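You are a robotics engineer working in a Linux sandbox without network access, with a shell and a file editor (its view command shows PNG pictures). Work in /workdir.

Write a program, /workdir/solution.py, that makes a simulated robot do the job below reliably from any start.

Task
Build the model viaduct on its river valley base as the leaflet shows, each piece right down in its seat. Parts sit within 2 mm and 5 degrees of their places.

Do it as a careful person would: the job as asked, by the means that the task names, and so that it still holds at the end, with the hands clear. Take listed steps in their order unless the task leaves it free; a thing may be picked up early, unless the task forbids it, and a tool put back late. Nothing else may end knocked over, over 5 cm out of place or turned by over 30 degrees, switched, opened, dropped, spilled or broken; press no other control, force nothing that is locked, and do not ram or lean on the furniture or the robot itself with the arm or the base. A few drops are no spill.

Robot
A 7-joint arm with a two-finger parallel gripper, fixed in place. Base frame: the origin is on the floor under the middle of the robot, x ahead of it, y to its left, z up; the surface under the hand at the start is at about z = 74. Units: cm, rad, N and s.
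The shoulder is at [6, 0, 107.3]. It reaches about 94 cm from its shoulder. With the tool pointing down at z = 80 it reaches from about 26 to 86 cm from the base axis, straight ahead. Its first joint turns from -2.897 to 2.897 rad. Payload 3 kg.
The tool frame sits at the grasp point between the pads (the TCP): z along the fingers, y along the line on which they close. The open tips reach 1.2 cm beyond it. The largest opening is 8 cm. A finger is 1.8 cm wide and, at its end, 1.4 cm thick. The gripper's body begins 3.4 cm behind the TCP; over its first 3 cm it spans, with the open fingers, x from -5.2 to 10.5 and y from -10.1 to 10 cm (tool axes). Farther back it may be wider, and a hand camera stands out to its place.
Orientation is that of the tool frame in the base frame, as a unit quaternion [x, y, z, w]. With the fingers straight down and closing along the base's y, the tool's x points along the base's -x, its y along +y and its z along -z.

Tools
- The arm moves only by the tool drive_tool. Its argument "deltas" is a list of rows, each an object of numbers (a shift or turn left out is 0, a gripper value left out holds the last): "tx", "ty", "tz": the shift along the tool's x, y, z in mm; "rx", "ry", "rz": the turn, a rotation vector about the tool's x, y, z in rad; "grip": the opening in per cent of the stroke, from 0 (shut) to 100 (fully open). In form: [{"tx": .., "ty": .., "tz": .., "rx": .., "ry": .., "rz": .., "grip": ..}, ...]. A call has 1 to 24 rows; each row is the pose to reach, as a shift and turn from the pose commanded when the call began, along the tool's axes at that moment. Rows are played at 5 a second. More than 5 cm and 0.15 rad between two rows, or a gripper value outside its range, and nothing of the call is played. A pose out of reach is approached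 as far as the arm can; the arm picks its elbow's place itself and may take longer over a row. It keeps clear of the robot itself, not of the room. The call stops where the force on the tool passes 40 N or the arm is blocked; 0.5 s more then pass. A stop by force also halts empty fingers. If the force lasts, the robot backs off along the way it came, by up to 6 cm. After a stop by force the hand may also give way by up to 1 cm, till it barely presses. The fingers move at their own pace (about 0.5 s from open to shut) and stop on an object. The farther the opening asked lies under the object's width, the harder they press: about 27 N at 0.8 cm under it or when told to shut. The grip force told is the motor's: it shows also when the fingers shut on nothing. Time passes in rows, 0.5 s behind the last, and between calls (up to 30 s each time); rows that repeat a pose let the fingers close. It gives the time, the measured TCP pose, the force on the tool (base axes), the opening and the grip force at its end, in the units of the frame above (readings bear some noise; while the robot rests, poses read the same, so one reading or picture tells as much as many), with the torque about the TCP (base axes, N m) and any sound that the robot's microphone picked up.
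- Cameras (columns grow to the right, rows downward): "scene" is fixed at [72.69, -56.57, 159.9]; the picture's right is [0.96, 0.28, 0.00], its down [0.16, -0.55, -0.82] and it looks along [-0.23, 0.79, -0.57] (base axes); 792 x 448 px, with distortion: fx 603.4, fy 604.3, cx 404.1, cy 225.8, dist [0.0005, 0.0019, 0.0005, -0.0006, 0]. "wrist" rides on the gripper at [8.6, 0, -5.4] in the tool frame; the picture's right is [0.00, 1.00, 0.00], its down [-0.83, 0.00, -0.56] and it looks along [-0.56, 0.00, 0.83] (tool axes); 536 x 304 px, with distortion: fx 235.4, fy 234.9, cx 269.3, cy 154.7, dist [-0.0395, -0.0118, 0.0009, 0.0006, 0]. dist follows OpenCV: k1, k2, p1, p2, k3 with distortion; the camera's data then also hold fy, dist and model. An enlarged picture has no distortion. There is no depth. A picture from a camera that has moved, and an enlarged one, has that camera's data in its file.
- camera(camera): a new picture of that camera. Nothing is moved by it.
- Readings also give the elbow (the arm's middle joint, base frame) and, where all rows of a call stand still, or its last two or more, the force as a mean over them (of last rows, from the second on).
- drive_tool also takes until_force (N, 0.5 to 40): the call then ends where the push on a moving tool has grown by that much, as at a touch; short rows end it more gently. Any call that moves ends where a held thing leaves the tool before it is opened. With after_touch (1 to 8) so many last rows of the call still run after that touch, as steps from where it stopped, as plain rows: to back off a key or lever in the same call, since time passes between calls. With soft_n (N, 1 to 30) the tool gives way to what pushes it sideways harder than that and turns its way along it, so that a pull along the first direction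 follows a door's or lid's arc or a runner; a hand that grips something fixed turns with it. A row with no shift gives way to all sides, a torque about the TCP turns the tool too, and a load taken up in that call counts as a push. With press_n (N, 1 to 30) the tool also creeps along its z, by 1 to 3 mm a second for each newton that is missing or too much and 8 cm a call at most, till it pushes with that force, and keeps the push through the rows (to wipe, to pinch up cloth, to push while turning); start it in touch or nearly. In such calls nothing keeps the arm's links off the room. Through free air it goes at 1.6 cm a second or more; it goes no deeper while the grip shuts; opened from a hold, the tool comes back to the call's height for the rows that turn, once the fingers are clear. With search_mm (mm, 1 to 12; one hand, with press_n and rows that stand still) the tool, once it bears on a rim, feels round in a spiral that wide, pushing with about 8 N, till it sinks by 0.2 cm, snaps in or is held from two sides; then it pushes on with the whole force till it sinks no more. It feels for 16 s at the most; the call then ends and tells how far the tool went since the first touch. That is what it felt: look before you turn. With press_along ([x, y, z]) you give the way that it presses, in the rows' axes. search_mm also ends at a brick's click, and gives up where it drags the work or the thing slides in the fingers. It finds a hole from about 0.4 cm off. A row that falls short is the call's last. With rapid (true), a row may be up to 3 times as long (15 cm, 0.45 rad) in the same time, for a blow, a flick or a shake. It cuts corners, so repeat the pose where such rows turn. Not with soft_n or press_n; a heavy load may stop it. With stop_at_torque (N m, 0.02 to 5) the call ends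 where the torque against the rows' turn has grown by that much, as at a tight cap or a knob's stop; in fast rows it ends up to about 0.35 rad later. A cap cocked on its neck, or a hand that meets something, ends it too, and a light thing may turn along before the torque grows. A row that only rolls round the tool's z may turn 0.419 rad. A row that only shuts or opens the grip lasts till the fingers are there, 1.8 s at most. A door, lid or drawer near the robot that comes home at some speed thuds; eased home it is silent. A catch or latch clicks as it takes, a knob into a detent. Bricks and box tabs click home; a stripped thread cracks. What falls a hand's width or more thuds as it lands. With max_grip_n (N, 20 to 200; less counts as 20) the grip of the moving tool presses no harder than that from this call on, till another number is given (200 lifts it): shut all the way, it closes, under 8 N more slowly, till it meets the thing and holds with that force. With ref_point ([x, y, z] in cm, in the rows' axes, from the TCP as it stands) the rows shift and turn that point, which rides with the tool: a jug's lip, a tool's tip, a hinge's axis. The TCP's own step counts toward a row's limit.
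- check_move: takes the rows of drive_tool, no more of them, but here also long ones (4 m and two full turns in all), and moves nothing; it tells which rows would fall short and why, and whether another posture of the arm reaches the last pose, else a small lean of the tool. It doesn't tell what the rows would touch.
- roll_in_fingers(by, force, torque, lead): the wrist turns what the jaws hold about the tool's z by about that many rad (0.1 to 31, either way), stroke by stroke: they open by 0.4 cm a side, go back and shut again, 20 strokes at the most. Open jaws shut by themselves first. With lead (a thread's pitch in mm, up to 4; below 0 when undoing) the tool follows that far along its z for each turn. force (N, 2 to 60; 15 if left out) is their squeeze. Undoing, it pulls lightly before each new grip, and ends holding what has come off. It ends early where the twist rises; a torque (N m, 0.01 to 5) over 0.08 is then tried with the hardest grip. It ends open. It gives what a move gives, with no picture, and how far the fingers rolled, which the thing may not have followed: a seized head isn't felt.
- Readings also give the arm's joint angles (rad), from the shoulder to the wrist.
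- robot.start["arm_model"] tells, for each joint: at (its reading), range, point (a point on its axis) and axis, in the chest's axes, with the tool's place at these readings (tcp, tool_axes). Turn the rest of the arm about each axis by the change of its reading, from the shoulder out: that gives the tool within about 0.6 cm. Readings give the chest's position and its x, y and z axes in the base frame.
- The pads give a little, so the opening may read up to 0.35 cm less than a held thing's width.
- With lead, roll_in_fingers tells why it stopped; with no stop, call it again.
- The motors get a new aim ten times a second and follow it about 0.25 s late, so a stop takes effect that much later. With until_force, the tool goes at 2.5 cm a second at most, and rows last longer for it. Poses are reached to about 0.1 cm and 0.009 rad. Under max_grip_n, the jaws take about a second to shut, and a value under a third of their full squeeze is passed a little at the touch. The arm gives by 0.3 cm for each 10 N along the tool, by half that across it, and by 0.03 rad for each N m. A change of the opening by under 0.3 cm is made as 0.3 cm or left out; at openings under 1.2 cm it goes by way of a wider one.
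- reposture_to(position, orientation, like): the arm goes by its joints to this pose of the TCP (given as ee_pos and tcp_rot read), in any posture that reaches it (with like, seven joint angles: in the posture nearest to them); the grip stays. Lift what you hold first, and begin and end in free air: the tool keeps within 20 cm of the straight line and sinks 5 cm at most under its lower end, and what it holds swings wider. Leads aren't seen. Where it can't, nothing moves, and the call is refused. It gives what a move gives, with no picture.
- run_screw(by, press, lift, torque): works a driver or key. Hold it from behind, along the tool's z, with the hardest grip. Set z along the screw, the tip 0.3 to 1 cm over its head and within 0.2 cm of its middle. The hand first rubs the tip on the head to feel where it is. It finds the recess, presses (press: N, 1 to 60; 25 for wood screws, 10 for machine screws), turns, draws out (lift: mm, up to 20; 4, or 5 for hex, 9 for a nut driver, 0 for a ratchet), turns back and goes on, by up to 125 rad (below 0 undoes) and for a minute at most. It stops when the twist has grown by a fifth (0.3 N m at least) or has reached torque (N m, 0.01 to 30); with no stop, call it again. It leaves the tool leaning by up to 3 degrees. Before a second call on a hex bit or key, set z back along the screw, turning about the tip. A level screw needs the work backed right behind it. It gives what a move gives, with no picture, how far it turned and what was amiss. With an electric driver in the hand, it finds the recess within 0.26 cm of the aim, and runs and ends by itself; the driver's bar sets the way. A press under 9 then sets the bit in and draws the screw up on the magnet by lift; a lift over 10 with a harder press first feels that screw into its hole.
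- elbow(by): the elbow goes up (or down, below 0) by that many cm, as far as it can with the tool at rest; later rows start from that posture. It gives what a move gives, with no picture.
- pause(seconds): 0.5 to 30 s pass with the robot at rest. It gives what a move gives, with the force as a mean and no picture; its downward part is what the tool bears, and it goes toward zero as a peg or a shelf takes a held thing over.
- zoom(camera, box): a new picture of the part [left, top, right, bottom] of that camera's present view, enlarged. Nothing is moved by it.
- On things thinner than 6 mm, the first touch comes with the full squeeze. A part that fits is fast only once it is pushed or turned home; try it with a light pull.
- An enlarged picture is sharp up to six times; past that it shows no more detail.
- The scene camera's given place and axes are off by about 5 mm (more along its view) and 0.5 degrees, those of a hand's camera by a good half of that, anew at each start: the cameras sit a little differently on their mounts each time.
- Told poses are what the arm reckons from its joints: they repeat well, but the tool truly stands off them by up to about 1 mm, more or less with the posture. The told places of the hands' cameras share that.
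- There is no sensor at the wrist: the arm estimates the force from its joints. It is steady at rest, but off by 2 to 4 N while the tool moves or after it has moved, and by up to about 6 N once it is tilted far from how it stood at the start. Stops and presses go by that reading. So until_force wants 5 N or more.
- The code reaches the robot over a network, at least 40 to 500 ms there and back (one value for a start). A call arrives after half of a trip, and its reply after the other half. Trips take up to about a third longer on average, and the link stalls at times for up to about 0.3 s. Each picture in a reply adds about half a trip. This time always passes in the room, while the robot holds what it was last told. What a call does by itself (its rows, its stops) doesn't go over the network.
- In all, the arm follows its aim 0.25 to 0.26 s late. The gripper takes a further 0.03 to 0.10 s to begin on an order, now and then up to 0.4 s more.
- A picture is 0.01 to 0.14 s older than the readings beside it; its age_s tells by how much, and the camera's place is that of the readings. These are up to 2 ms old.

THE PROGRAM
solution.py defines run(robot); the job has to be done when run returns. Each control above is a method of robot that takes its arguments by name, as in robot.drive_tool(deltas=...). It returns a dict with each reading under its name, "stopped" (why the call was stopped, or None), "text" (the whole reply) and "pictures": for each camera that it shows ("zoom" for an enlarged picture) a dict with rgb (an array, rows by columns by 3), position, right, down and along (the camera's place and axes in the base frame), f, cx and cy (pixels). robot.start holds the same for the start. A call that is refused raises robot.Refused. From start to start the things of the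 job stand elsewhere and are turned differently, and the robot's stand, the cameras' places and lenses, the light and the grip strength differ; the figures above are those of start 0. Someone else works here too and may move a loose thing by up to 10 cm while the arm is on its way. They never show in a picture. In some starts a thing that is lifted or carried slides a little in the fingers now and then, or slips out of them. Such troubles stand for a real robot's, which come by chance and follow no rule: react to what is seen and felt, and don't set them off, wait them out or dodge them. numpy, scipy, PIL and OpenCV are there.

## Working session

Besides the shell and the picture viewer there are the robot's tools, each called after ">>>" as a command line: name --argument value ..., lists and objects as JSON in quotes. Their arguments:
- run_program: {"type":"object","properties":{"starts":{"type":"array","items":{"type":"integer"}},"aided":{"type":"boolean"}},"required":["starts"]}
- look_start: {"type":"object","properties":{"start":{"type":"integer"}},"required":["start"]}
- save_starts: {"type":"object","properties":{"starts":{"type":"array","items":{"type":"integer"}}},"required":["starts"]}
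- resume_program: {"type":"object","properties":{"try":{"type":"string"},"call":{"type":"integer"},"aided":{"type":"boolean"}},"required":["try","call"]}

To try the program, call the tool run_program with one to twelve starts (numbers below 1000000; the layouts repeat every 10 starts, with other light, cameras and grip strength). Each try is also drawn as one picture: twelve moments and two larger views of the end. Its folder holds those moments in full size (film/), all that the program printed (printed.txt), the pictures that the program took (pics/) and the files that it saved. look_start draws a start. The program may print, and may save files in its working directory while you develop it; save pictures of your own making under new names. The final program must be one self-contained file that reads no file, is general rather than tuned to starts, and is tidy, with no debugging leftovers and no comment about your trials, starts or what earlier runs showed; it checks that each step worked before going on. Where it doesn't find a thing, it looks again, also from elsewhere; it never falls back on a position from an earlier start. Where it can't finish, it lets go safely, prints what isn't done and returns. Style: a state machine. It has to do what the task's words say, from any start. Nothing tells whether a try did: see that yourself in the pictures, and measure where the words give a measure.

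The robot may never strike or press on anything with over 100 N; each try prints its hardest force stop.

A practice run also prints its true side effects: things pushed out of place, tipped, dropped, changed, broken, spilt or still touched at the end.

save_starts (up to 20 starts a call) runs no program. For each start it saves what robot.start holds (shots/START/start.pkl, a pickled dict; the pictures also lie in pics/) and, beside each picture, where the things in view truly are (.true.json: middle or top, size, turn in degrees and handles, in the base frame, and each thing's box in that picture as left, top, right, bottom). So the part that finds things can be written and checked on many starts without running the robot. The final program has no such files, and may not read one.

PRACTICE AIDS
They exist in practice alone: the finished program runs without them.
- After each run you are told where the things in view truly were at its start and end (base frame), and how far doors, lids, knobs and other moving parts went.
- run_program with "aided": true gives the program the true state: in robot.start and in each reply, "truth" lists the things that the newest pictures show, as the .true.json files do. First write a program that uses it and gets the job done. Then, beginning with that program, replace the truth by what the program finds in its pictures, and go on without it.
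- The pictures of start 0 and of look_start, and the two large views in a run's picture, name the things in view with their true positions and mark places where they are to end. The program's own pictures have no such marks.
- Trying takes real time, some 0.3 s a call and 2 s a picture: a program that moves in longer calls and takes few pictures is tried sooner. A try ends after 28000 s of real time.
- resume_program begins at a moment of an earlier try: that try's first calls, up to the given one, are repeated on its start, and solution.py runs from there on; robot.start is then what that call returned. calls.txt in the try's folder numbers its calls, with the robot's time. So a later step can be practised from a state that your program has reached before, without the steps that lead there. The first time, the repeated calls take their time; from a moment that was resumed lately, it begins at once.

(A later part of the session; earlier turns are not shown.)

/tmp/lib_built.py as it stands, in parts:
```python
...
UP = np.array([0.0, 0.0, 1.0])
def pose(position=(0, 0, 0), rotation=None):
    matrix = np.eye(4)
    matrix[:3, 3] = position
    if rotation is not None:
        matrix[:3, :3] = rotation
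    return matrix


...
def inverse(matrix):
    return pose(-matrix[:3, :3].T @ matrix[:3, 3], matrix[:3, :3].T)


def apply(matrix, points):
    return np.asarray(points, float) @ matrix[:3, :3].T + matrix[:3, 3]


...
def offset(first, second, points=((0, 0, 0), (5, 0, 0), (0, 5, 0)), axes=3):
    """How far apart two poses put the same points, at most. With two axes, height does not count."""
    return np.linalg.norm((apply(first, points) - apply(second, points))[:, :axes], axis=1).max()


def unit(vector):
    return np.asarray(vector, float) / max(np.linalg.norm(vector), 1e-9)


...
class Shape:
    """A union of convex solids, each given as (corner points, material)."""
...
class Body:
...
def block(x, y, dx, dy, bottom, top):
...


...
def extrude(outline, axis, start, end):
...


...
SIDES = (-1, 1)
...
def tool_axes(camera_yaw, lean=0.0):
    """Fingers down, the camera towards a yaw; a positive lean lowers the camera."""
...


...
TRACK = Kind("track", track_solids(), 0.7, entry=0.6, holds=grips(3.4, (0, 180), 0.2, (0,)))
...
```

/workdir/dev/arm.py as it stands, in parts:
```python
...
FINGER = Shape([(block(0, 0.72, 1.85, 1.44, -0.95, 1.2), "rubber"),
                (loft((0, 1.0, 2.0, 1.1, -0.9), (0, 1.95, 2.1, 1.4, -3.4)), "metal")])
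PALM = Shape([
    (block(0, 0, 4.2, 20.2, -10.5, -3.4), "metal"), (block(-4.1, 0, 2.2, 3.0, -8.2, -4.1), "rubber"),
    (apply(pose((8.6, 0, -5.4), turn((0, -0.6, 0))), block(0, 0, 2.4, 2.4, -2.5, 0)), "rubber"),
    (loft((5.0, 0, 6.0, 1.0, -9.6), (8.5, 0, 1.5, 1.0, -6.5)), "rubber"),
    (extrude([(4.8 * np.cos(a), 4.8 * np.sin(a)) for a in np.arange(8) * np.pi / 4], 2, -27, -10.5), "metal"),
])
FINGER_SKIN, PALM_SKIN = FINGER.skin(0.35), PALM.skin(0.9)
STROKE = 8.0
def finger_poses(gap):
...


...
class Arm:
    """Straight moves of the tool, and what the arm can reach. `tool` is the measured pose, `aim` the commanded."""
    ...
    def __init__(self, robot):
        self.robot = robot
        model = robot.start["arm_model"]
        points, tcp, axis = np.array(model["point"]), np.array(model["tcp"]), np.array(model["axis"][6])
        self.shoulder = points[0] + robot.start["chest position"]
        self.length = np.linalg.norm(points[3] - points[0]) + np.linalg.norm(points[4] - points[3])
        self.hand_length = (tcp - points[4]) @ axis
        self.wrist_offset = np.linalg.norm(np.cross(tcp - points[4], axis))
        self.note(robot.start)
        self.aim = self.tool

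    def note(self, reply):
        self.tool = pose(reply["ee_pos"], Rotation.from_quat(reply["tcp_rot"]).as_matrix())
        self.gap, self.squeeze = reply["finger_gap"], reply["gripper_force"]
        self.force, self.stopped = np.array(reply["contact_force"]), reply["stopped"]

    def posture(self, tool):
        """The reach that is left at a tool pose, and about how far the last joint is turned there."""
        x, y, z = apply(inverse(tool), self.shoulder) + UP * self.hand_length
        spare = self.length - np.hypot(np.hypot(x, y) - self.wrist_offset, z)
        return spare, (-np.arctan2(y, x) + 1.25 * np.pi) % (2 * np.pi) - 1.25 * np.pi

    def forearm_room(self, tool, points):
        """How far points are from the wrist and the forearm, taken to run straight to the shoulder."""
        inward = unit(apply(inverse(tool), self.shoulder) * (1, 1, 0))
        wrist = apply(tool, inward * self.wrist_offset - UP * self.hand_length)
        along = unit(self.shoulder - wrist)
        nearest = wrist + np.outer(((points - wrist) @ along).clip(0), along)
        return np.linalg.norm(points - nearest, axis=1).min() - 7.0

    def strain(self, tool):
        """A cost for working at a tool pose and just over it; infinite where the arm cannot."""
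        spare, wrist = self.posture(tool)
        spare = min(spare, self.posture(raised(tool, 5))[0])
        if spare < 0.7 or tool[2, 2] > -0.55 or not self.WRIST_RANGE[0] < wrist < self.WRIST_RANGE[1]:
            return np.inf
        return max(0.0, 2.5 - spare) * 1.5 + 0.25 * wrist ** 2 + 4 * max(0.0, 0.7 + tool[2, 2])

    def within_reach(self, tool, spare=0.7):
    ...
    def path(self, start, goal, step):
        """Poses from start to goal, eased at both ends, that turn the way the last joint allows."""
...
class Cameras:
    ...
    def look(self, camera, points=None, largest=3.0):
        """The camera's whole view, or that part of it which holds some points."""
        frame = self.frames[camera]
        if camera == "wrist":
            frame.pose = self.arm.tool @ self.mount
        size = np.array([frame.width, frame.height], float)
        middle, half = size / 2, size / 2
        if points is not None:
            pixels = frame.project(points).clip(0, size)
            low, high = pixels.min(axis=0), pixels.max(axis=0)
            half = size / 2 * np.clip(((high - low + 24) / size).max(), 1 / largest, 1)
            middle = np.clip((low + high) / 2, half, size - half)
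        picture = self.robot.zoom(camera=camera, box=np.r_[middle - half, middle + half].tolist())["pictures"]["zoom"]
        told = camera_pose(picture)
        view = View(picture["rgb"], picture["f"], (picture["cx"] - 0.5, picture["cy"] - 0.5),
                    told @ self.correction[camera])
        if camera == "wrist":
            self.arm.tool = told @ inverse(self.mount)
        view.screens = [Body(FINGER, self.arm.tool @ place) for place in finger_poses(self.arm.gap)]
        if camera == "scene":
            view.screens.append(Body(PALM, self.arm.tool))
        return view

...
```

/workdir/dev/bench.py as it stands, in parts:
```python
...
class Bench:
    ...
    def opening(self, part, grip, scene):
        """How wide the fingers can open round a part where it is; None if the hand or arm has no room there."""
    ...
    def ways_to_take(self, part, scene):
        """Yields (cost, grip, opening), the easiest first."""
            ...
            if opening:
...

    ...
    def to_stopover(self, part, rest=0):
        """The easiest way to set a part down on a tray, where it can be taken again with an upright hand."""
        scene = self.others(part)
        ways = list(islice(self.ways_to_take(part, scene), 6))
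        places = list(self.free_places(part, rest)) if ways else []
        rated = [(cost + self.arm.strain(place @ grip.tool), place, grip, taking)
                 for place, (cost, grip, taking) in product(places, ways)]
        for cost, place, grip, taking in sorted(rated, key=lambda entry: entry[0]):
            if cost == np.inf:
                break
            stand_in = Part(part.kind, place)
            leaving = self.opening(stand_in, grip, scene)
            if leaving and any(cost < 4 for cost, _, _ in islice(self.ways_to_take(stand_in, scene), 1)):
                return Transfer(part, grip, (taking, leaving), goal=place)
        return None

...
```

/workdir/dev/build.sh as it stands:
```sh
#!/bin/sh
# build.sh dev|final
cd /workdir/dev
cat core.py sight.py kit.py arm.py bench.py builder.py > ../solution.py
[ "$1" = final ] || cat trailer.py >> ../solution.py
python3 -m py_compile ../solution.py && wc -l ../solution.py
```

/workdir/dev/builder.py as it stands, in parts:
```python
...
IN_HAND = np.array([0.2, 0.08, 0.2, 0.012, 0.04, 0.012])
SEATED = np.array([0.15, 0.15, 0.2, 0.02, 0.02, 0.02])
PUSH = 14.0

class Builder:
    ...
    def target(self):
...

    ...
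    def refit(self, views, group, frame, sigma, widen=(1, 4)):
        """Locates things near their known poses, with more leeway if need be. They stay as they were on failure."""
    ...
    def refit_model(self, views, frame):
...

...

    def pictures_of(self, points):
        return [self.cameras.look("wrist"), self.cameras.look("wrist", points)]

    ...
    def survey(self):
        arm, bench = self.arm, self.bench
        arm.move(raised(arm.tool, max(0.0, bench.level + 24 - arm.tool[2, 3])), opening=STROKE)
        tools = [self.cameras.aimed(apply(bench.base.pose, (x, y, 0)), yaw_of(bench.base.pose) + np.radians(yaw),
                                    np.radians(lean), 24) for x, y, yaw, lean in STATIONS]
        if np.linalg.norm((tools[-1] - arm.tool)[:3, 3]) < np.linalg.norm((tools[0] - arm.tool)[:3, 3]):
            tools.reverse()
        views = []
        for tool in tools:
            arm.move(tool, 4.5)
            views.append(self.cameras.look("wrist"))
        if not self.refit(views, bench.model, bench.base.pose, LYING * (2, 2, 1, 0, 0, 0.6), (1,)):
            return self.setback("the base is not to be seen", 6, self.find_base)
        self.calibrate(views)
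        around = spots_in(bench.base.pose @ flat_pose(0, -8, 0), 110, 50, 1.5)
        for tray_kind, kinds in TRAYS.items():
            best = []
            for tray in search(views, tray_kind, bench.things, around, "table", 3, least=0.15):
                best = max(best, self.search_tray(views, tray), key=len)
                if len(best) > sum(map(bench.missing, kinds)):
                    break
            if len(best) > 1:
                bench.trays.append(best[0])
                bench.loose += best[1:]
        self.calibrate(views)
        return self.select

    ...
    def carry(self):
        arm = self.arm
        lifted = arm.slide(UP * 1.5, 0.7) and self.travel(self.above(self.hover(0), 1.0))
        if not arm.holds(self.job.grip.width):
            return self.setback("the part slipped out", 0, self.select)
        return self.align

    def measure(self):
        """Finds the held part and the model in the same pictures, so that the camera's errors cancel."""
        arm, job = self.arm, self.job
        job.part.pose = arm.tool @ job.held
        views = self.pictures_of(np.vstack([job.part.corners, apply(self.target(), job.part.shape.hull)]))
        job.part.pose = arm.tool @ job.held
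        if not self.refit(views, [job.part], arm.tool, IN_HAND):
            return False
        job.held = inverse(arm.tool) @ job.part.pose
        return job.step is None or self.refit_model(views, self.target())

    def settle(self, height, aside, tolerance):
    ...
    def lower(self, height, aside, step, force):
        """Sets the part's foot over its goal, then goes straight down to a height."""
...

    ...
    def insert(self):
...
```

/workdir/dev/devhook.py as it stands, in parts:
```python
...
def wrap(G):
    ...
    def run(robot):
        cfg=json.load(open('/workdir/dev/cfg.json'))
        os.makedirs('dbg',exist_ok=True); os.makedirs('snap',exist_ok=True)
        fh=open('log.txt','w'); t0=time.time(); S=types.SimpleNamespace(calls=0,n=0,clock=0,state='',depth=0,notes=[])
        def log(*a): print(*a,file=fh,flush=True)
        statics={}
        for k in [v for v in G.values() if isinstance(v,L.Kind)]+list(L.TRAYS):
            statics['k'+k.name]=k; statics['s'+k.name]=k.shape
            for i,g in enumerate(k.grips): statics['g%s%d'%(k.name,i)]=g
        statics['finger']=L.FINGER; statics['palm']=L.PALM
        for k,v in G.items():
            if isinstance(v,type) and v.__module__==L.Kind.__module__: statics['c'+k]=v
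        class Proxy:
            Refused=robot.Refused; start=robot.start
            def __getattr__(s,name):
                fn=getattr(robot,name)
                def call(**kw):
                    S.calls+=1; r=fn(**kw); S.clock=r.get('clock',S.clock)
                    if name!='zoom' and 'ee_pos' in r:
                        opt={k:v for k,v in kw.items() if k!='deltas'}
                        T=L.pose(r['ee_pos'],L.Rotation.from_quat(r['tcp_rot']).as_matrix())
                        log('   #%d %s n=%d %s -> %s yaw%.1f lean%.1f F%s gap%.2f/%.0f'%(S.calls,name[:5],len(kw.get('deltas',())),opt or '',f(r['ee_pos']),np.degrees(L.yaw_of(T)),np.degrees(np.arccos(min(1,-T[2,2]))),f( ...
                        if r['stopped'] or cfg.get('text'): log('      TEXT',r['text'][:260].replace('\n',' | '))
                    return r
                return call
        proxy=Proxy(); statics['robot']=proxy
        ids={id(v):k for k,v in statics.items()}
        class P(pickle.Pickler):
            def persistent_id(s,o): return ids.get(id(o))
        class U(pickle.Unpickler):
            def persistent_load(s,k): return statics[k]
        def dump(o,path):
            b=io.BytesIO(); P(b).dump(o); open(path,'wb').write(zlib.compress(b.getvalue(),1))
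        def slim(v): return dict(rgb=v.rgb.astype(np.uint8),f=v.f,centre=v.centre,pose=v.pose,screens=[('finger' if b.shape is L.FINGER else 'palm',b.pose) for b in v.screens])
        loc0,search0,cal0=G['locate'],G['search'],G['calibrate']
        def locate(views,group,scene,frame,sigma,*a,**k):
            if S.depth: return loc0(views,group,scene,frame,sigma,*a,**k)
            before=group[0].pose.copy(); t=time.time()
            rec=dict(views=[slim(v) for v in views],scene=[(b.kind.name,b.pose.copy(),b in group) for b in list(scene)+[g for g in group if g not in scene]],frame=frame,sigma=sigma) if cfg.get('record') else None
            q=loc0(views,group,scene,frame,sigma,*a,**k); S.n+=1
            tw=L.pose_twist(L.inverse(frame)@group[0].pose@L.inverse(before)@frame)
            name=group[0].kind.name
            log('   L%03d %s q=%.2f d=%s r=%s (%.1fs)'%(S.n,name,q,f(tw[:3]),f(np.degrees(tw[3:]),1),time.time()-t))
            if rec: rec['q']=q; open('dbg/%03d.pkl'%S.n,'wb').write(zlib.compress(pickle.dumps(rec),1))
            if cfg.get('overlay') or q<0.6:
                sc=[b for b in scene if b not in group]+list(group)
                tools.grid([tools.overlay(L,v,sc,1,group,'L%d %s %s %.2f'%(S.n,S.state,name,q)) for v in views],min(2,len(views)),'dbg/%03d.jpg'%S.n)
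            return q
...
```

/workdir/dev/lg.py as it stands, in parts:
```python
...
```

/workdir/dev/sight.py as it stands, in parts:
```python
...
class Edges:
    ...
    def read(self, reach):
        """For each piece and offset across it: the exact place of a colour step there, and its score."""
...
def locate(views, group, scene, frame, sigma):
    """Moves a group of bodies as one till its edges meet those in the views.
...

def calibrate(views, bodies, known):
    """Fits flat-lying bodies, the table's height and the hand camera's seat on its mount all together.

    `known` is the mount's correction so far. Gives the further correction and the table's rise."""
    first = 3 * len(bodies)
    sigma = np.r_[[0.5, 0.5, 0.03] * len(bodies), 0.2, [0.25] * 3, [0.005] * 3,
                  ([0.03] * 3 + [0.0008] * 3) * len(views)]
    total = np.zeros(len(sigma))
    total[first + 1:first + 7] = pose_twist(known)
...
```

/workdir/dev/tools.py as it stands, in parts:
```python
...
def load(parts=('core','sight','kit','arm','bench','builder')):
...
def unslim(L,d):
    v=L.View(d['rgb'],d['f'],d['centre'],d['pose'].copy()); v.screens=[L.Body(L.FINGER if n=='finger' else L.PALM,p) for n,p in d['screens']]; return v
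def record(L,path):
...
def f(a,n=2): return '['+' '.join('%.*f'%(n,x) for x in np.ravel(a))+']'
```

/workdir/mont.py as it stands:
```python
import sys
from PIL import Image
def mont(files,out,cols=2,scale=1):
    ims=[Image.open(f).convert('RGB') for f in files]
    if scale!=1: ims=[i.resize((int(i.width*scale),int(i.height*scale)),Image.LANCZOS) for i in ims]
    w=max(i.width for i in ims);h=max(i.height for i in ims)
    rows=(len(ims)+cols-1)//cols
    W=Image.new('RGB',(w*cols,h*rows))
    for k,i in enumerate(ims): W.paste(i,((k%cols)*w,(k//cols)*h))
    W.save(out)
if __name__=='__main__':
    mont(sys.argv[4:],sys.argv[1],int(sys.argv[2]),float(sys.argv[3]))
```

View /tmp/m.png

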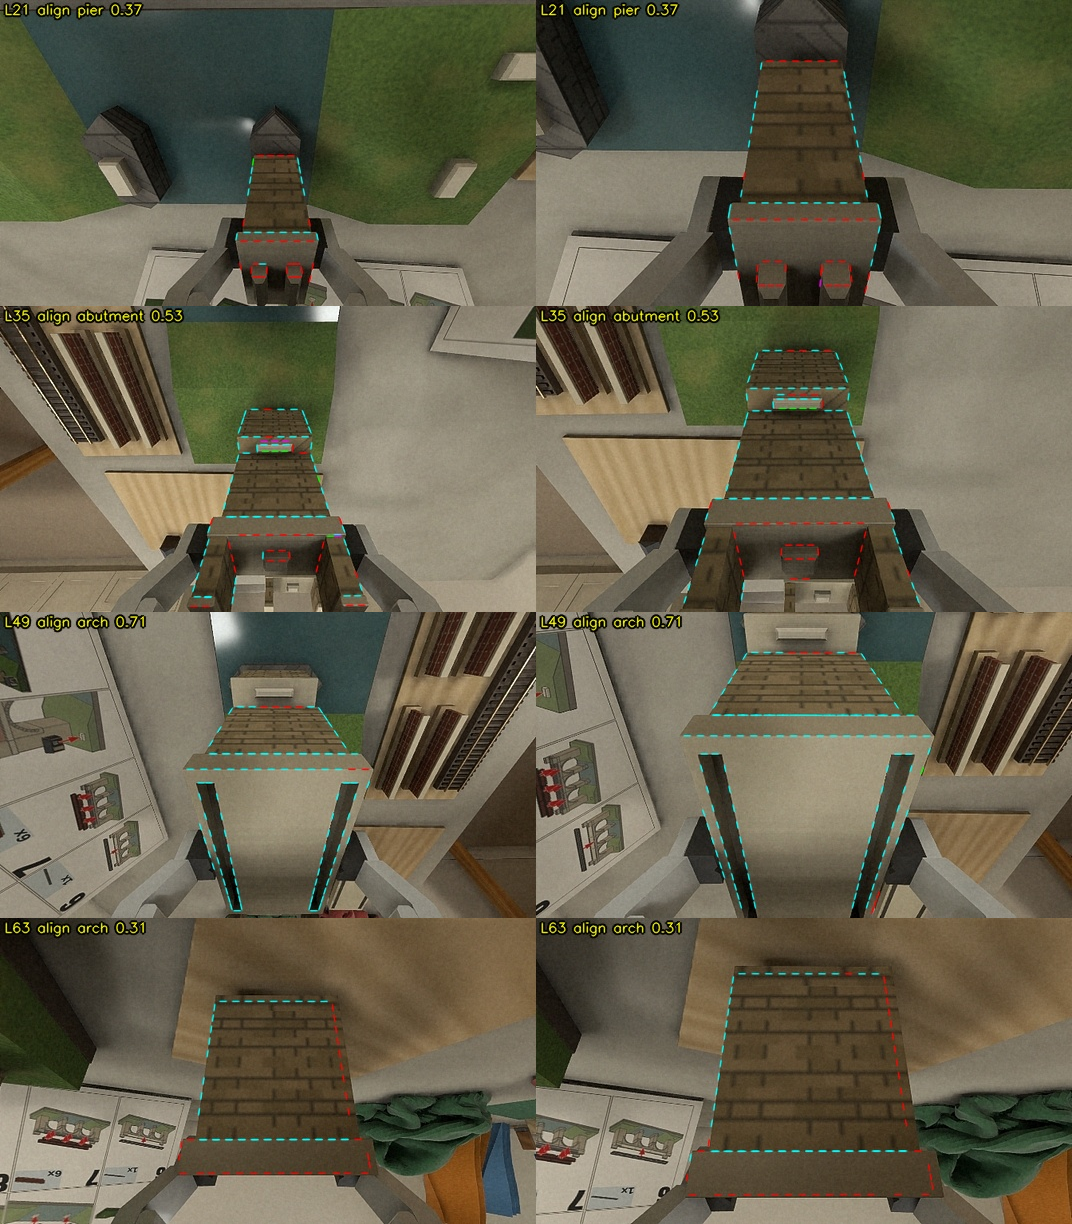

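```bash
cd /workdir; cat > /tmp/p1.py <<'EOF'
import re
def sub(fn,a,b,cnt=1):
    s=open(fn).read(); assert a in s,(fn,a); open(fn,'w').write(s.replace(a,b,cnt))
A='/workdir/dev/arm.py'
sub(A,'''FINGER_SKIN, PALM_SKIN''','''LINK = Shape([(extrude([(7 * np.cos(a), 7 * np.sin(a)) for a in np.arange(8) * np.pi / 4], 2, -7, 43), "metal")])
FINGER_SKIN, PALM_SKIN''')
sub(A,'''        self.length = np.linalg.norm(points[3] - points[0]) + np.linalg.norm(points[4] - points[3])
''','''        self.links = np.linalg.norm(points[3] - points[0]), np.linalg.norm(points[4] - points[3])
''')
sub(A,'''        self.force, self.stopped = np.array(reply["contact_force"]), reply["stopped"]
''','''        self.elbow, self.stopped = np.array(reply["elbow"]), reply["stopped"]

    def wrist(self, tool):
        inward = unit(apply(inverse(tool), self.shoulder) * (1, 1, 0))
        return apply(tool, inward * self.wrist_offset - UP * self.hand_length)

    def bodies(self):
        """The fingers, the hand, the forearm and the upper arm as they stand."""
        links = [pose(end, Rotation.align_vectors([unit(self.elbow - end)], [UP])[0].as_matrix())
                 for end in (self.wrist(self.tool), self.shoulder)]
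        return ([Body(FINGER, self.tool @ place) for place in finger_poses(self.gap)]
                + [Body(PALM, self.tool)] + [Body(LINK, place) for place in links])
''')
sub(A,'spare = self.length - np','spare = sum(self.links) - np')
sub(A,'''        inward = unit(apply(inverse(tool), self.shoulder) * (1, 1, 0))
        wrist = apply(tool, inward * self.wrist_offset - UP * self.hand_length)
        along''','''        wrist = self.wrist(tool)
        along''')
sub(A,'''    def strain(self, tool):''','''    def bend(self, tool):
        """About how far the hand is bent down from the line of the forearm, with the elbow up."""
        (upper, fore), line = self.links, self.wrist(tool) - self.shoulder
        distance = np.linalg.norm(line)
        corner = np.arccos(np.clip((fore ** 2 + distance ** 2 - upper ** 2) / (2 * fore * distance), -1, 1))
        forearm = np.arcsin(line[2] / distance) - corner - 0.21
        return forearm - np.arctan2(tool[2, 2], tool[:2, 2] @ unit(line[:2]))

    def strain(self, tool):''')
sub(A,'''        if spare < 0.7 or tool[2, 2] > -0.55 or not self.WRIST_RANGE[0] < wrist < self.WRIST_RANGE[1]:
            return np.inf
        return max(0.0, 2.5 - spare) * 1.5 + 0.25 * wrist ** 2 + 4 * max(0.0, 0.7 + tool[2, 2])
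''','''        if not (0.7 < spare < 43 and tool[2, 2] < -0.55 and self.WRIST_RANGE[0] < wrist < self.WRIST_RANGE[1]):
            return np.inf
        bend = self.bend(tool)
        cramp = 1.5 * max(0.0, 2.5 - spare) + 4 * max(0.0, 0.7 + tool[2, 2]) + 6 * max(0.0, 0.25 - bend)
        return cramp + 0.25 * wrist ** 2 if bend > -0.3 else np.inf
''')
sub(A,'''        view.screens = [Body(FINGER, self.arm.tool @ place) for place in finger_poses(self.arm.gap)]
        if camera == "scene":
            view.screens.append(Body(PALM, self.arm.tool))
''','''        view.screens = self.arm.bodies()[:2 if camera == "wrist" else None]
''')
B='/workdir/dev/bench.py'
sub(B,'''        rated = [(cost + self.arm.strain(place @ grip.tool), place, grip, taking)
                 for place, (cost, grip, taking) in product(places, ways)]
''','''        easiest = sorted(part.kind.grips, key=lambda grip: grip.cost)[:2]
        rated = []
        for place in places:
            later = min(self.arm.strain(place @ grip.tool) for grip in easiest)
            later += 0.02 * offset(place, part.pose)
            rated += [(later + cost + self.arm.strain(place @ grip.tool), place, grip, taking)
                      for cost, grip, taking in ways if later < np.inf]
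''')
sub(B,'''            leaving = self.opening(stand_in, grip, scene)
            if leaving and any(cost < 4 for cost, _, _ in islice(self.ways_to_take(stand_in, scene), 1)):''','''            leaving = self.opening(stand_in, grip, scene)
            if leaving and any(self.opening(stand_in, other, scene) for other in easiest):''')
S='/workdir/dev/sight.py'
sub(S,'''def calibrate(views''','''def register(views, bodies, screens, sigma):
    """The motion of a camera that makes its views agree with bodies of known pose; None if there is none."""
    stand_ins = [Body(body.shape, body.pose) for body in bodies]
    middle = pose(bodies[0].middle, views[0].pose[:3, :3])
    if locate(views, stand_ins, screens, middle, sigma) > 0.3:
        return bodies[0].pose @ inverse(stand_ins[0].pose)
    return None


def calibrate(views''')
U='/workdir/dev/builder.py'
sub(U,'''    def pictures_of(self''','''    def scene_pictures(self, regions, known):
        """Close-ups from the scene camera, after setting that camera right by things of known pose."""
        views = [self.cameras.look("scene", points, 5.0) for points in regions]
        others = [thing for thing in self.bench.things if thing not in known]
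        for sigma in (CAMERA_SET, CAMERA_SET * 6):
            motion = register(views, known, others, sigma)
            if motion is not None:
                step = inverse(views[0].pose) @ motion @ views[0].pose
                self.cameras.correction["scene"] = self.cameras.correction["scene"] @ step
                for view in views:
                    view.pose = motion @ view.pose
                return views
        return []

    def pictures_of(self''')
sub(U,'PUSH = 14.0','CAMERA_SET = np.array([0.15, 0.15, 0.15, 0.0015, 0.0015, 0.0015])\nPUSH = 14.0')
sub(U,'''        self.calibrate(views)
        return self.select
''','''        self.calibrate(views)
        self.scene_pictures([thing.corners for thing in bench.model + bench.trays], bench.things)
        return self.select
''')
sub(U,'''        return self.align

    def measure''','''        return self.set_down if self.job.step is None else self.align

    def set_down(self):
        self.lower(-0.8, 0, 0.3, 8)
        return self.release

    def measure''')
sub(U,'''        if not self.refit(views, [job.part], arm.tool, IN_HAND):
            return False
        job.held = inverse(arm.tool) @ job.part.pose
        return job.step is None or self.refit_model(views, self.target())
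''','''        if not self.refit_model(views, self.target()):
            return False
        if job.part.kind is TRACK:
            ends = [apply(self.target(), block(side * 17, 0, 12, 6, -6, 5)) for side in SIDES]
            views += self.scene_pictures(ends, self.bench.model)
        if not self.refit(views, [job.part], arm.tool, IN_HAND):
            return False
        job.held = inverse(arm.tool) @ job.part.pose
        return True
''')
D='/workdir/dev/devhook.py'
sub(D,"statics['finger']=L.FINGER;","statics['link']=L.LINK; statics['finger']=L.FINGER;")
sub(D,"('finger' if b.shape is L.FINGER else 'palm',b.pose)","('finger' if b.shape is L.FINGER else 'palm' if b.shape is L.PALM else 'link',b.pose)")
sub(D,"scene=[(b.kind.name,b.pose.copy(),b in group)","scene=[(names[id(b.shape)],b.pose.copy(),b in group)")
sub(D,"name=group[0].kind.name","name=names[id(group[0].shape)]+('' if hasattr(group[0],'kind') else '(cam)')")
sub(D,"        ids={id(v)","        names={id(v):k[1:] for k,v in statics.items() if k[0]=='s'}\n        ids={id(v)")
sub('/workdir/dev/tools.py',"L.FINGER if n=='finger' else L.PALM","dict(finger=L.FINGER,palm=L.PALM,link=L.LINK)[n]")
EOF
python3 /tmp/p1.py; cat > /tmp/sub.py <<'EOF'
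def sub(fn,a,b,cnt=1):
    fn=fn if fn.startswith('/') else '/workdir/dev/'+fn
    s=open(fn).read(); assert a in s,(fn,a); open(fn,'w').write(s.replace(a,b,cnt))
EOF
cp /tmp/sub.py dev/sub.py; dev/build.sh dev
cat > /tmp/t7.py <<'EOF'
import sys,pickle,re; sys.path.insert(0,'/workdir/dev')
from tools import *
L=load(); st=pickle.load(open('/workdir/shots/3/start.pkl','rb')); print([k for k in st])
class R: start=st
arm=L.Arm(R); print(arm.links,arm.bend(arm.tool),st['joint angles'],arm.posture(arm.tool))
for p,yaw,lean in [((51.97,26.05,76.28),-138.5,0),((42.89,26.39,98.03),-177.3,-12.1),((20.37,80.52,82.09),-107.8,35.3),((21.25,83.57,81.06),-48.1,35.1),((53.29,51.93,89.19),-47,0),((37,0,80),180,20),((37,0,80),180,-20)]:
    T=L.pose(p,L.tool_axes(np.radians(yaw),np.radians(lean))); print(p,round(arm.bend(T),2),f(arm.posture(T)),arm.strain(T))
print(len(arm.bodies()))
EOF
python3 /tmp/t7.py
```

```text
1350 ../solution.py
['stopped', 'text', 'clock', 'ee_pos', 'tcp_rot', 'contact_force', 'wrist_torque', 'finger_gap', 'gripper_force', 'joint angles', 'elbow', 'chest position', 'chest axes', 'pictures', 'arm_model']
(np.float64(32.656651696094016), np.float64(39.26909981142935)) 1.0250905413607434 [1.201, -0.485, 0.024, 2.606, 0.019, 1.023, 1.215] (np.float64(36.8176858799911), np.float64(1.2309311596390726))
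(51.97, 26.05, 76.28) 0.35 [26.71 -0.21] 0.0108508189733359
(42.89, 26.39, 98.03) 1.03 [29.62 0.56] 0.07882089185684962
(20.37, 80.52, 82.09) 0.12 [7.79 0.21] 0.8135592034803515
(21.25, 83.57, 81.06) 0.68 [1.16 -1.18] 2.357841400481279
(53.29, 51.93, 89.19) 0.91 [10.44 -1.49] 0.5541775591511792
(37, 0, 80) -0.57 [52.90 0.00] inf
(37, 0, 80) 0.6 [41.75 0.00] 6.763569751020784e-08
5
```

```bash
cd /workdir; sed -i 's/0.7 < spare < 43/0.7 < spare < 48/' dev/arm.py; dev/build.sh dev; echo '{"overlay":1,"record":1,"joints":1,"max_setbacks":5}' > dev/cfg.json
```

```text
1350 ../solution.py
```

>>> run_program --starts '[1,2]'

```text
start 1: the program ran to its end; ended at 377 s after 246 calls; force stops 0; side effects: via track is still touched; picture: runs/012_start1/film.png
truly, at the start (base frame, cm): river valley base middle [44.2, 58.6, 76.2], turned -50.0 degrees; pier footing middle [51.0, 24.0, 76.1], turned -44.0 degrees; viaduct pier middle [59.6, 30.0, 77.6], turned -44.0 degrees; viaduct abutment middle [66.0, 37.8, 81.9], turned -44.0 degrees; pier footing middle [55.5, 19.7, 76.1], turned -44.0 degrees; viaduct pier middle [65.4, 24.5, 77.6], turned -44.0 degrees; viaduct abutment middle [72.6, 31.4, 81.9], turned -44.0 degrees; viaduct arch middle [5.2, 72.2, 77.9], turned -54.0 degrees; viaduct arch middle [13.6, 78.4, 77.9], turned -54.0 degrees; viaduct arch middle [22.0, 84.6, 77.9], turned -54.0 degrees; ballasted track middle [29.5, 41.9, 75.2], turned -45.0 degrees; brick parapet middle [23.2, 55.5, 76.0], turned -45.0 degrees; brick parapet middle [33.1, 45.6, 76.0], turned -45.0 degrees; brick parapet middle [43.0, 35.7, 76.0], turned -45.0 degrees; brick parapet middle [25.8, 58.0, 76.0], turned -45.0 degrees; brick parapet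 middle [35.7, 48.1, 76.0], turned -45.0 degrees
truly, at the end (base frame, cm): river valley base middle [44.2, 58.6, 76.2], turned -50.0 degrees; pier footing middle [42.3, 64.0, 76.9], turned -50.0 degrees; viaduct pier middle [42.3, 64.0, 80.6], turned -50.0 degrees; viaduct abutment middle [34.6, 73.2, 84.9], turned 130.0 degrees; pier footing middle [49.2, 55.7, 76.9], turned -50.0 degrees; viaduct pier middle [49.2, 55.7, 80.6], turned -50.0 degrees; viaduct abutment middle [56.8, 46.6, 84.9], turned -50.0 degrees; viaduct arch middle [38.8, 68.2, 86.4], turned -50.0 degrees; viaduct arch middle [45.8, 59.9, 86.4], turned -50.0 degrees; viaduct arch middle [52.7, 51.6, 86.4], turned -50.0 degrees; ballasted track middle [45.8, 59.9, 94.0], turned -49.0 degrees; brick parapet middle [23.5, 55.8, 76.0], turned -45.0 degrees; brick parapet middle [33.4, 45.9, 76.0], turned -45.0 degrees; brick parapet middle [43.4, 36.1, 76.0], turned -45.0 degrees; brick parapet middle [26.0, 58.3, 76.0], turned -45.0 degrees; brick parapet middle [36.0, 48.5, 76.0], turned -45.0 degrees
Giving up: the track cannot be brought to its seat.
Not done: 1 x track, 6 x parapet, 1 x hut
built 9 calls 246 clock 377 real 669 8:the arch cannot be brought to its seat; 9:the track cannot be brought to its seat; 9:the track cannot be brought to its seat; 9:the track cannot be brought to its seat; 9:the track cannot be brought to its seat

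start 2: the program ran to its end; ended at 364 s after 189 calls; force stops 0; side effects: none; picture: runs/012_start2/film.png
truly, at the start (base frame, cm): river valley base middle [44.6, 60.1, 76.2], turned -41.0 degrees; pier footing middle [50.1, 22.7, 76.1], turned -42.0 degrees; viaduct pier middle [58.5, 28.9, 77.6], turned -42.0 degrees; viaduct abutment middle [64.6, 36.9, 81.9], turned -42.0 degrees; pier footing middle [54.7, 18.5, 76.1], turned -42.0 degrees; viaduct pier middle [64.4, 23.5, 77.6], turned -42.0 degrees; viaduct abutment middle [71.4, 30.7, 81.9], turned -42.0 degrees; viaduct arch middle [6.4, 68.5, 77.9], turned -40.0 degrees; viaduct arch middle [13.1, 76.4, 77.9], turned -40.0 degrees; viaduct arch middle [19.9, 84.4, 77.9], turned -40.0 degrees; ballasted track middle [29.4, 42.0, 75.2], turned -39.0 degrees; brick parapet middle [21.7, 54.9, 76.0], turned -39.0 degrees; brick parapet middle [32.6, 46.1, 76.0], turned -39.0 degrees; brick parapet middle [43.5, 37.3, 76.0], turned -39.0 degrees; brick parapet middle [24.0, 57.7, 76.0], turned -39.0 degrees; brick parapet middle [34.9, 48.9, 76.0], turned -39.0 degrees
truly, at the end (base frame, cm): river valley base middle [44.6, 60.1, 76.2], turned -41.0 degrees; pier footing middle [41.8, 65.1, 76.9], turned -41.0 degrees; viaduct pier middle [41.9, 65.1, 80.6], turned -41.0 degrees; viaduct abutment middle [32.9, 73.0, 84.9], turned 139.0 degrees; pier footing middle [50.0, 58.0, 76.9], turned -41.0 degrees; viaduct pier middle [50.0, 58.0, 80.6], turned -41.0 degrees; viaduct abutment middle [58.9, 50.2, 84.9], turned -41.0 degrees; viaduct arch middle [37.8, 68.7, 86.4], turned -41.0 degrees; viaduct arch middle [54.1, 54.5, 86.4], turned 139.0 degrees; viaduct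 arch middle [45.9, 61.6, 86.4], turned -41.0 degrees; ballasted track middle [29.2, 41.8, 75.2], turned -39.0 degrees; brick parapet middle [21.7, 54.9, 76.0], turned -39.0 degrees; brick parapet middle [32.6, 46.1, 76.0], turned -39.0 degrees; brick parapet middle [43.5, 37.3, 76.0], turned -39.0 degrees; brick parapet middle [24.0, 57.7, 76.0], turned -39.0 degrees; brick parapet middle [34.9, 48.9, 76.0], turned -39.0 degrees
Giving up: the part slipped out.
Not done: 1 x track, 6 x parapet, 1 x hut
built 9 calls 189 clock 364 real 594 9:the track could not be gripped; 9:the part slipped out
```

```bash
cd /workdir; for r in 012_start1 012_start2; do echo == $r; n=$(grep -n "built 8," runs/$r/log.txt | head -1 | sed 's/.*call \([0-9]*\).*/\1/'); python3 dev/lg.py $r 0 18 | grep -E "search|cam|calib"; python3 dev/lg.py $r $n 400 | cut -c1-150; done | head -210
```

```text
== 012_start1
   search base spots=9304 views=1: [44.86 58.31 74.01]-50.1
   calibrate [-0.002 0.032 -0.050] [-0.0021 0.0000 -0.0106] rise 0.020
   search masonry tray spots=2516 views=6: [62.17 26.90 73.89]135.9 [13.08 79.23 73.87]126.6 [4.70 80.47 73.87]36.6
   search pier footing spots=2967 views=6: [51.01 24.01 74.50]135.7 [55.45 19.69 74.52]135.8
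   search pier spots=3744 views=6: [59.63 29.98 74.49]136.1 [65.40 24.41 74.50]135.4
   search abutment spots=2457 views=6: [66.45 37.30 74.51]-44.2 [73.04 30.91 74.50]-44.6
   search hut spots=4895 views=6: [60.07 15.24 74.49]-43.5
   search arch tray spots=2516 views=6: [13.68 78.42 73.87]126.6 [3.89 79.88 73.87]36.6 [9.13 75.04 73.87]126.6
   search arch spots=2622 views=6: [13.61 78.37 74.46]126.8 [21.98 84.56 74.46]126.5 [5.26 72.19 74.46]126.6
   search track tray spots=2516 views=6: [32.31 44.71 73.85]-45.0 [32.31 44.70 73.85]135.0 [46.53 30.45 73.88]134.9
   search track spots=1197 views=6: [29.49 41.92 74.46]-45.0
   search parapet spots=6 views=6: [25.80 57.99 75.10]-44.9 [33.17 45.56 75.11]-44.8 [43.06 35.68 75.11]-45.0 [35.70 48.12 75.11]-44.8 [45.58 38.22 75.11]-45.0 [23.25 55.46 75.10]-44.8
   calibrate [-0.028 0.057 -0.092] [-0.0023 0.0010 -0.0103] rise 0.041
   L004 base(cam) q=0.70 d=[-0.04 -0.63 -0.27] r=[0.1 0.1 -0.1]
SELECT b8 t306
APPROACH b8 t306 arch step 8 at [13.61 78.41 74.50] lean 10 open [7.6 7.6]
   #165 n=22  -> [13.56 78.40 84.34] yaw-53.3 lean10.3 F[-1.0 -0.4 1.0] gap7.60/0
   L062 arch q=0.65 d=[0.01 0.01 -0.03] r=[-0.0 -0.0 -0.2]
GRASP b8 t312
   #167 n=8 uf8 -> [13.58 78.37 80.93] yaw-53.3 lean10.1 F[-1.0 -0.9 1.7] gap7.60/0
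   #168 n=2  -> [13.60 78.37 80.94] yaw-53.3 lean10.1 F[-1.2 -0.6 2.4] gap5.80/25
CARRY b8 t316
   #169 n=3  -> [13.58 78.35 82.37] yaw-53.3 lean10.1 F[0.9 -1.8 -3.7] gap5.80/25
   #170 n=22  -> [45.75 59.80 97.36] yaw-50.1 lean10.1 F[-1.4 -1.1 -0.3] gap5.80/25
ALIGN b8 t322
   L063 base q=0.90 d=[0.07 -0.03 -0.14] r=[0.2 -0.1 0.1]
   L064 arch q=0.70 d=[0.02 0.05 -0.03] r=[-0.1 -0.1 -0.0]
   #173 n=20 uf8 -> [45.81 59.96 95.46] yaw-50.1 lean10.1 F[-1.0 0.5 -2.0] gap5.80/24 STOP row 10: F changed by as much as was asked
   #174 n=3  -> [45.80 59.92 97.09] yaw-50.1 lean10.1 F[-0.3 0.6 -3.6] gap5.80/25
!! SETBACK the arch cannot be brought to its seat
ALIGN b8 t326
   L065 base q=0.90 d=[0.00 -0.01 -0.13] r=[0.1 -0.1 0.0]
   L066 arch q=0.75 d=[0.08 0.01 0.01] r=[0.0 -8.0 -0.3]
   #177 n=2 uf8 -> [45.63 60.00 97.11] yaw-50.2 lean2.0 F[-1.0 -0.2 -2.0] gap5.80/25
   L067 base q=0.88 d=[-0.06 -0.02 -0.12] r=[0.1 -0.1 0.0]
   L068 arch q=0.70 d=[-0.02 0.01 0.01] r=[-0.0 -0.0 -0.0]
   #180 n=20 uf8 -> [45.74 59.95 90.70] yaw-50.2 lean2.0 F[-1.2 -1.0 0.6] gap5.80/25
   L069 base q=0.87 d=[-0.05 -0.02 -0.03] r=[0.0 -0.0 -0.1]
   L070 arch q=0.75 d=[0.02 -0.01 -0.01] r=[0.0 0.0 -0.0]
INSERT b8 t333
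   #183 n=13 uf14.0 -> [45.78 60.00 89.44] yaw-50.3 lean2.0 F[-2.7 -4.8 12.3] gap5.80/25
RELEASE b8 t337
   #184 n=2  -> [45.78 59.98 89.46] yaw-50.2 lean2.1 F[-0.2 -0.6 1.8] gap7.60/0
   #185 n=4  -> [45.77 59.96 92.37] yaw-50.2 lean2.0 F[-0.8 -0.3 -1.4] gap7.60/0
VERIFY b8 t340
   L071 base q=0.89 d=[0.04 -0.01 -0.16] r=[0.2 -0.0 -0.0]
   L072 arch q=0.91 d=[-0.01 -0.01 -0.02] r=[-0.2 0.2 -0.2]
SELECT b9 t340
APPROACH b9 t340 track step 9 at [29.48 41.93 74.50] lean 0 open [5.2 5.2]
   #188 n=15  -> [29.49 41.90 79.93] yaw-45.0 lean0.3 F[0.0 -0.3 0.6] gap5.18/0
   L073 track q=0.63 d=[-0.02 -0.00 -0.03] r=[-0.1 -0.1 0.0]
GRASP b9 t344
   #190 n=10 uf8 -> [29.43 41.98 75.82] yaw-45.0 lean0.4 F[-0.5 1.4 5.5] gap5.17/0
   #191 n=2  -> [29.48 42.02 75.89] yaw-45.0 lean0.3 F[-2.1 2.6 5.6] gap3.37/25
CARRY b9 t349
   #192 n=3  -> [29.47 41.86 77.24] yaw-45.0 lean0.3 F[-0.7 -0.6 -3.0] gap3.37/25
   #193 n=18  -> [45.71 59.95 94.59] yaw-50.2 lean0.1 F[-0.2 -1.5 0.1] gap3.37/25
ALIGN b9 t354
   L074 base q=0.84 d=[0.00 0.02 -0.02] r=[0.0 -0.0 0.0]
   L075 base(cam) q=0.59 d=[0.04 0.09 -0.06] r=[-0.0 0.1 -0.1]
   L076 track q=0.50 d=[0.21 -0.03 -0.19] r=[-0.1 -1.3 -0.7]
   #198 n=1 uf8 -> [45.61 60.07 94.34] yaw-50.7 lean1.4 F[-0.6 -1.1 -0.5] gap3.37/25
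   L077 base q=0.86 d=[-0.00 0.06 -0.02] r=[-0.1 -0.0 0.1]
   L078 base(cam) q=0.60 d=[0.04 0.02 0.02] r=[0.0 0.0 0.1]
   L079 track q=0.48 d=[0.03 -0.03 -0.05] r=[-0.1 0.3 0.0]
   #203 n=1 uf8 -> [45.67 60.15 94.27] yaw-50.7 lean1.4 F[-0.5 -1.5 0.1] gap3.37/25
   L080 base q=0.88 d=[-0.00 0.04 -0.02] r=[-0.1 -0.0 0.1]
   L081 base(cam) q=0.60 d=[0.01 0.01 0.01] r=[0.0 0.0 0.1]
   L082 track q=0.50 d=[0.04 -0.02 -0.04] r=[-0.1 0.2 -0.0]
   #208 n=1 uf8 -> [45.58 60.23 94.22] yaw-51.2 lean1.0 F[-1.4 -1.1 0.3] gap3.37/25
   L083 base q=0.83 d=[-0.01 0.02 -0.02] r=[-0.1 -0.0 0.0]
   L084 base(cam) q=0.60 d=[-0.02 -0.01 0.01] r=[0.0 0.0 0.0]
   L085 track q=0.50 d=[0.04 -0.00 0.00] r=[0.0 0.0 -0.0]
   #213 n=1 uf8 -> [45.58 60.22 94.27] yaw-50.9 lean1.1 F[-0.9 -0.6 0.0] gap3.37/25
   L086 base q=0.88 d=[-0.00 0.05 -0.01] r=[-0.1 -0.0 -0.0]
   L087 base(cam) q=0.60 d=[0.01 0.00 0.00] r=[0.0 -0.0 -0.0]
   L088 track q=0.51 d=[0.01 -0.00 0.03] r=[0.0 0.1 0.1]
   #218 n=1 uf8 -> [45.52 60.26 94.34] yaw-50.6 lean0.8 F[-1.0 -0.3 -0.8] gap3.37/25
   L089 base q=0.87 d=[0.02 0.04 -0.02] r=[-0.1 -0.0 0.0]
   L090 base(cam) q=0.60 d=[-0.01 0.02 -0.02] r=[-0.0 0.0 0.0]
   L091 track q=0.47 d=[0.03 -0.00 0.01] r=[-0.0 0.0 0.0]
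   #223 n=7 uf8 -> [45.56 60.21 92.09] yaw-50.6 lean0.8 F[-1.2 -1.1 0.8] gap3.37/25
   L092 base q=0.91 d=[-0.02 -0.00 -0.14] r=[-0.2 0.1 -0.1]
   L093 base(cam) q=0.60 d=[-0.03 -0.11 -0.06] r=[0.1 -0.1 -0.1]
   L094 track q=0.34 d=[-0.39 -0.01 0.17] r=[0.3 2.3 1.2]
   #228 n=1 uf8 -> [45.70 59.94 92.22] yaw-49.5 lean1.3 F[-1.0 0.0 -0.6] gap3.37/25
   L095 base q=0.90 d=[0.01 0.06 -0.13] r=[-0.2 0.1 0.0]
   L096 base(cam) q=0.54 d=[0.04 0.08 -0.69] r=[0.0 -0.0 -0.1]
   L097 track q=0.10 d=[-0.00 -0.04 -0.11] r=[-0.1 -1.5 0.3]
   L098 track q=0.14 d=[0.06 0.24 0.53] r=[-0.1 7.4 -1.6]
   #233 n=4  -> [45.72 59.90 94.51] yaw-49.5 lean1.3 F[0.1 -1.9 -1.2] gap3.37/25
!! SETBACK the track cannot be brought to its seat
ALIGN b9 t372
   L099 base q=0.81 d=[0.03 -0.00 -0.03] r=[0.0 -0.0 0.0]
   L100 base(cam) q=0.04 d=[0.10 0.10 0.01] r=[0.0 -0.0 -0.0]
   L101 base(cam) q=0.02 d=[-0.58 0.26 0.01] r=[-0.0 -0.0 0.0]
   L102 track q=0.00 d=[-0.00 -0.00 0.00] r=[0.0 -0.0 0.0]
   L103 track q=0.00 d=[-0.00 -0.00 0.00] r=[0.0 -0.0 0.0]
   #238 n=1  -> [45.69 59.90 94.61] yaw-49.5 lean1.3 F[-1.1 -1.0 -1.2] gap3.37/25
!! SETBACK the track cannot be brought to its seat
ALIGN b9 t374
   L104 base q=0.82 d=[-0.03 0.03 -0.03] r=[0.1 -0.0 -0.0]
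   L105 base(cam) q=0.04 d=[0.09 0.07 0.01] r=[0.0 -0.1 -0.1]
   L106 base(cam) q=0.03 d=[-0.74 0.12 0.12] r=[-0.0 -0.1 -0.1]
   L107 track q=0.00 d=[-0.00 0.00 0.00] r=[0.0 0.0 -0.0]
   L108 track q=0.00 d=[-0.00 0.00 0.00] r=[0.0 0.0 -0.0]
   #243 n=1  -> [45.70 59.90 94.60] yaw-49.5 lean1.3 F[-1.1 -0.7 -0.8] gap3.37/25
!! SETBACK the track cannot be brought to its seat
ALIGN b9 t376
   L109 base q=0.17 d=[0.01 -0.04 -0.01] r=[0.0 -0.0 -0.1]
   L110 base q=0.16 d=[0.36 0.27 -0.10] r=[0.2 -0.3 -0.1]
   #246 n=1  -> [45.72 59.91 94.68] yaw-49.5 lean1.3 F[-0.4 -0.4 -1.6] gap3.37/25
!! SETBACK the track cannot be brought to its seat
GIVE_UP b9 t377
== 012_start2
   search base spots=9304 views=1: [44.42 59.70 74.00]-40.8
   calibrate [0.008 -0.013 0.119] [0.0014 0.0006 0.0028] rise -0.105
   search masonry tray spots=2516 views=6: [61.15 25.95 73.94]137.8 [12.41 77.21 73.91]139.6 [3.98 76.55 73.91]49.4
   search pier footing spots=2967 views=6: [50.11 22.70 74.56]137.9 [54.70 18.54 74.56]137.8
   search pier spots=3744 views=6: [58.51 28.96 74.54]137.9 [64.43 23.59 74.54]138.1
   search abutment spots=2457 views=6: [65.09 36.51 74.55]-42.0 [71.89 30.33 74.53]-42.2
   search hut spots=4895 views=6: [59.41 14.24 74.54]-42.5
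   search arch tray spots=2516 views=6: [13.17 76.56 73.91]139.6 [3.33 75.79 73.91]49.5 [4.82 66.78 73.91]139.3
   search arch spots=2622 views=6: [6.39 68.60 74.51]139.5 [19.91 84.38 74.52]139.5 [13.14 76.49 74.51]139.6
   search track tray spots=2516 views=6: [31.87 45.16 73.90]-39.0 [31.87 45.14 73.91]140.9 [37.02 40.97 73.91]141.0
   search track spots=1197 views=6: [29.39 42.09 74.52]-39.0
   search parapet spots=6 views=6: [32.62 46.10 75.17]-39.0 [34.90 48.89 75.16]-38.8 [43.54 37.31 75.16]-38.8 [45.79 40.09 75.16]-38.9 [24.01 57.70 75.15]-38.9 [21.74 54.91 75.15]-38.9
   calibrate [0.002 -0.047 0.108] [0.0006 0.0008 0.0030] rise 0.008
   L004 base(cam) q=0.70 d=[0.39 -0.06 0.21] r=[0.1 -0.1 -0.2]
SELECT b8 t312
APPROACH b8 t312 arch step 8 at [55.73 25.42 74.54] lean 0 open [7.6 7.6]
   #163 n=17  -> [55.68 25.41 84.11] yaw137.7 lean0.1 F[0.4 0.6 1.0] gap7.58/0
   L062 arch q=0.63 d=[0.05 -0.11 -0.01] r=[-0.0 -0.0 0.4]
GRASP b8 t318
   #165 n=8 uf8 -> [55.73 25.28 80.81] yaw138.2 lean0.1 F[-0.4 0.5 0.3] gap7.58/0
   #166 n=2  -> [55.74 25.31 80.83] yaw138.2 lean0.1 F[-0.4 0.4 0.3] gap5.78/29
CARRY b8 t321
   #167 n=3  -> [55.77 25.26 82.30] yaw138.2 lean0.1 F[-1.0 1.3 -0.8] gap5.78/29
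   #168 n=24  -> [51.18 41.96 100.85] yaw-139.0 lean0.1 F[-0.6 1.3 -1.1] gap5.78/29
   #169 n=19  -> [45.99 61.59 96.85] yaw-41.3 lean0.3 F[-0.1 0.3 -1.2] gap5.78/29
ALIGN b8 t333
   L063 base q=0.85 d=[0.06 -0.04 0.05] r=[0.2 -0.0 -0.0]
   L064 arch q=0.68 d=[0.02 -0.01 0.02] r=[-0.2 0.2 0.0]
   #172 n=19 uf8 -> [45.90 61.73 90.54] yaw-41.3 lean0.3 F[-0.7 0.9 -0.7] gap5.78/29
   L065 base q=0.90 d=[-0.01 -0.08 0.08] r=[0.0 0.0 -0.1]
   L066 arch q=0.78 d=[0.01 0.00 -0.00] r=[-0.1 0.2 -0.0]
INSERT b8 t338
   #175 n=13 uf14.0 -> [45.90 61.70 89.34] yaw-41.2 lean0.3 F[-3.0 -3.4 11.5] gap5.78/29
RELEASE b8 t342
   #176 n=2  -> [45.89 61.68 89.36] yaw-41.2 lean0.2 F[-0.4 0.3 -0.3] gap7.58/0
   #177 n=4  -> [45.90 61.73 92.19] yaw-41.3 lean0.3 F[-1.0 0.6 0.1] gap7.58/0
VERIFY b8 t346
   L067 base q=0.87 d=[-0.00 0.04 0.05] r=[0.3 -0.0 0.2]
   L068 arch q=0.88 d=[-0.00 0.01 -0.00] r=[-0.3 0.1 0.1]
SELECT b9 t346
APPROACH b9 t346 track step 9 at [29.38 42.08 74.53] lean 0 open [5.2 5.2]
   #180 n=15  -> [29.56 42.01 79.98] yaw-38.8 lean0.4 F[-0.3 0.6 0.5] gap5.17/0
   L069 track q=0.68 d=[-0.05 -0.05 -0.02] r=[-0.1 -0.1 0.1]
GRASP b9 t350
   #182 n=10 uf8 -> [29.32 42.03 75.83] yaw-38.8 lean0.3 F[-1.2 0.2 0.9] gap5.17/0 STOP row 10: F changed by as much as was asked
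   #183 n=4  -> [29.35 42.00 80.38] yaw-38.8 lean0.4 F[0.1 0.4 0.1] gap5.17/0
!! SETBACK the track could not be gripped
APPROACH b9 t355 track step 9 at [29.33 42.04 74.51] lean 0 open [5.2 5.2]
   #184 n=3  -> [29.37 42.02 80.43] yaw-38.8 lean0.3 F[-0.7 1.1 0.6] gap5.17/0
   L070 track q=0.68 d=[-0.01 0.00 -0.01] r=[-0.0 -0.1 0.0]
GRASP b9 t357
   #186 n=10 uf8 -> [29.32 42.03 75.90] yaw-38.8 lean0.2 F[-0.6 0.7 0.5] gap5.17/0
   #187 n=2  -> [29.35 42.03 75.93] yaw-38.8 lean0.1 F[-1.4 0.2 1.0] gap3.37/29
CARRY b9 t361
   #188 n=3  -> [29.33 42.03 77.43] yaw-38.8 lean0.1 F[-1.2 -0.9 -0.8] gap3.37/29
   #189 n=18  -> [29.36 42.05 87.62] yaw-38.8 lean0.2 F[-0.5 1.2 0.0] gap0.00/22 STOP row 5: the held thing left the tool
!! SETBACK the part slipped out
GIVE_UP b9 t364
```

```bash
cd /workdir; python3 mont.py /tmp/m.png 1 1 runs/012_start1/dbg/076.jpg runs/012_start1/dbg/094.jpg; python3 -c "
from PIL import Image; print(Image.open('/tmp/m.png').size)"
```

```text
(1584, 1788)
```

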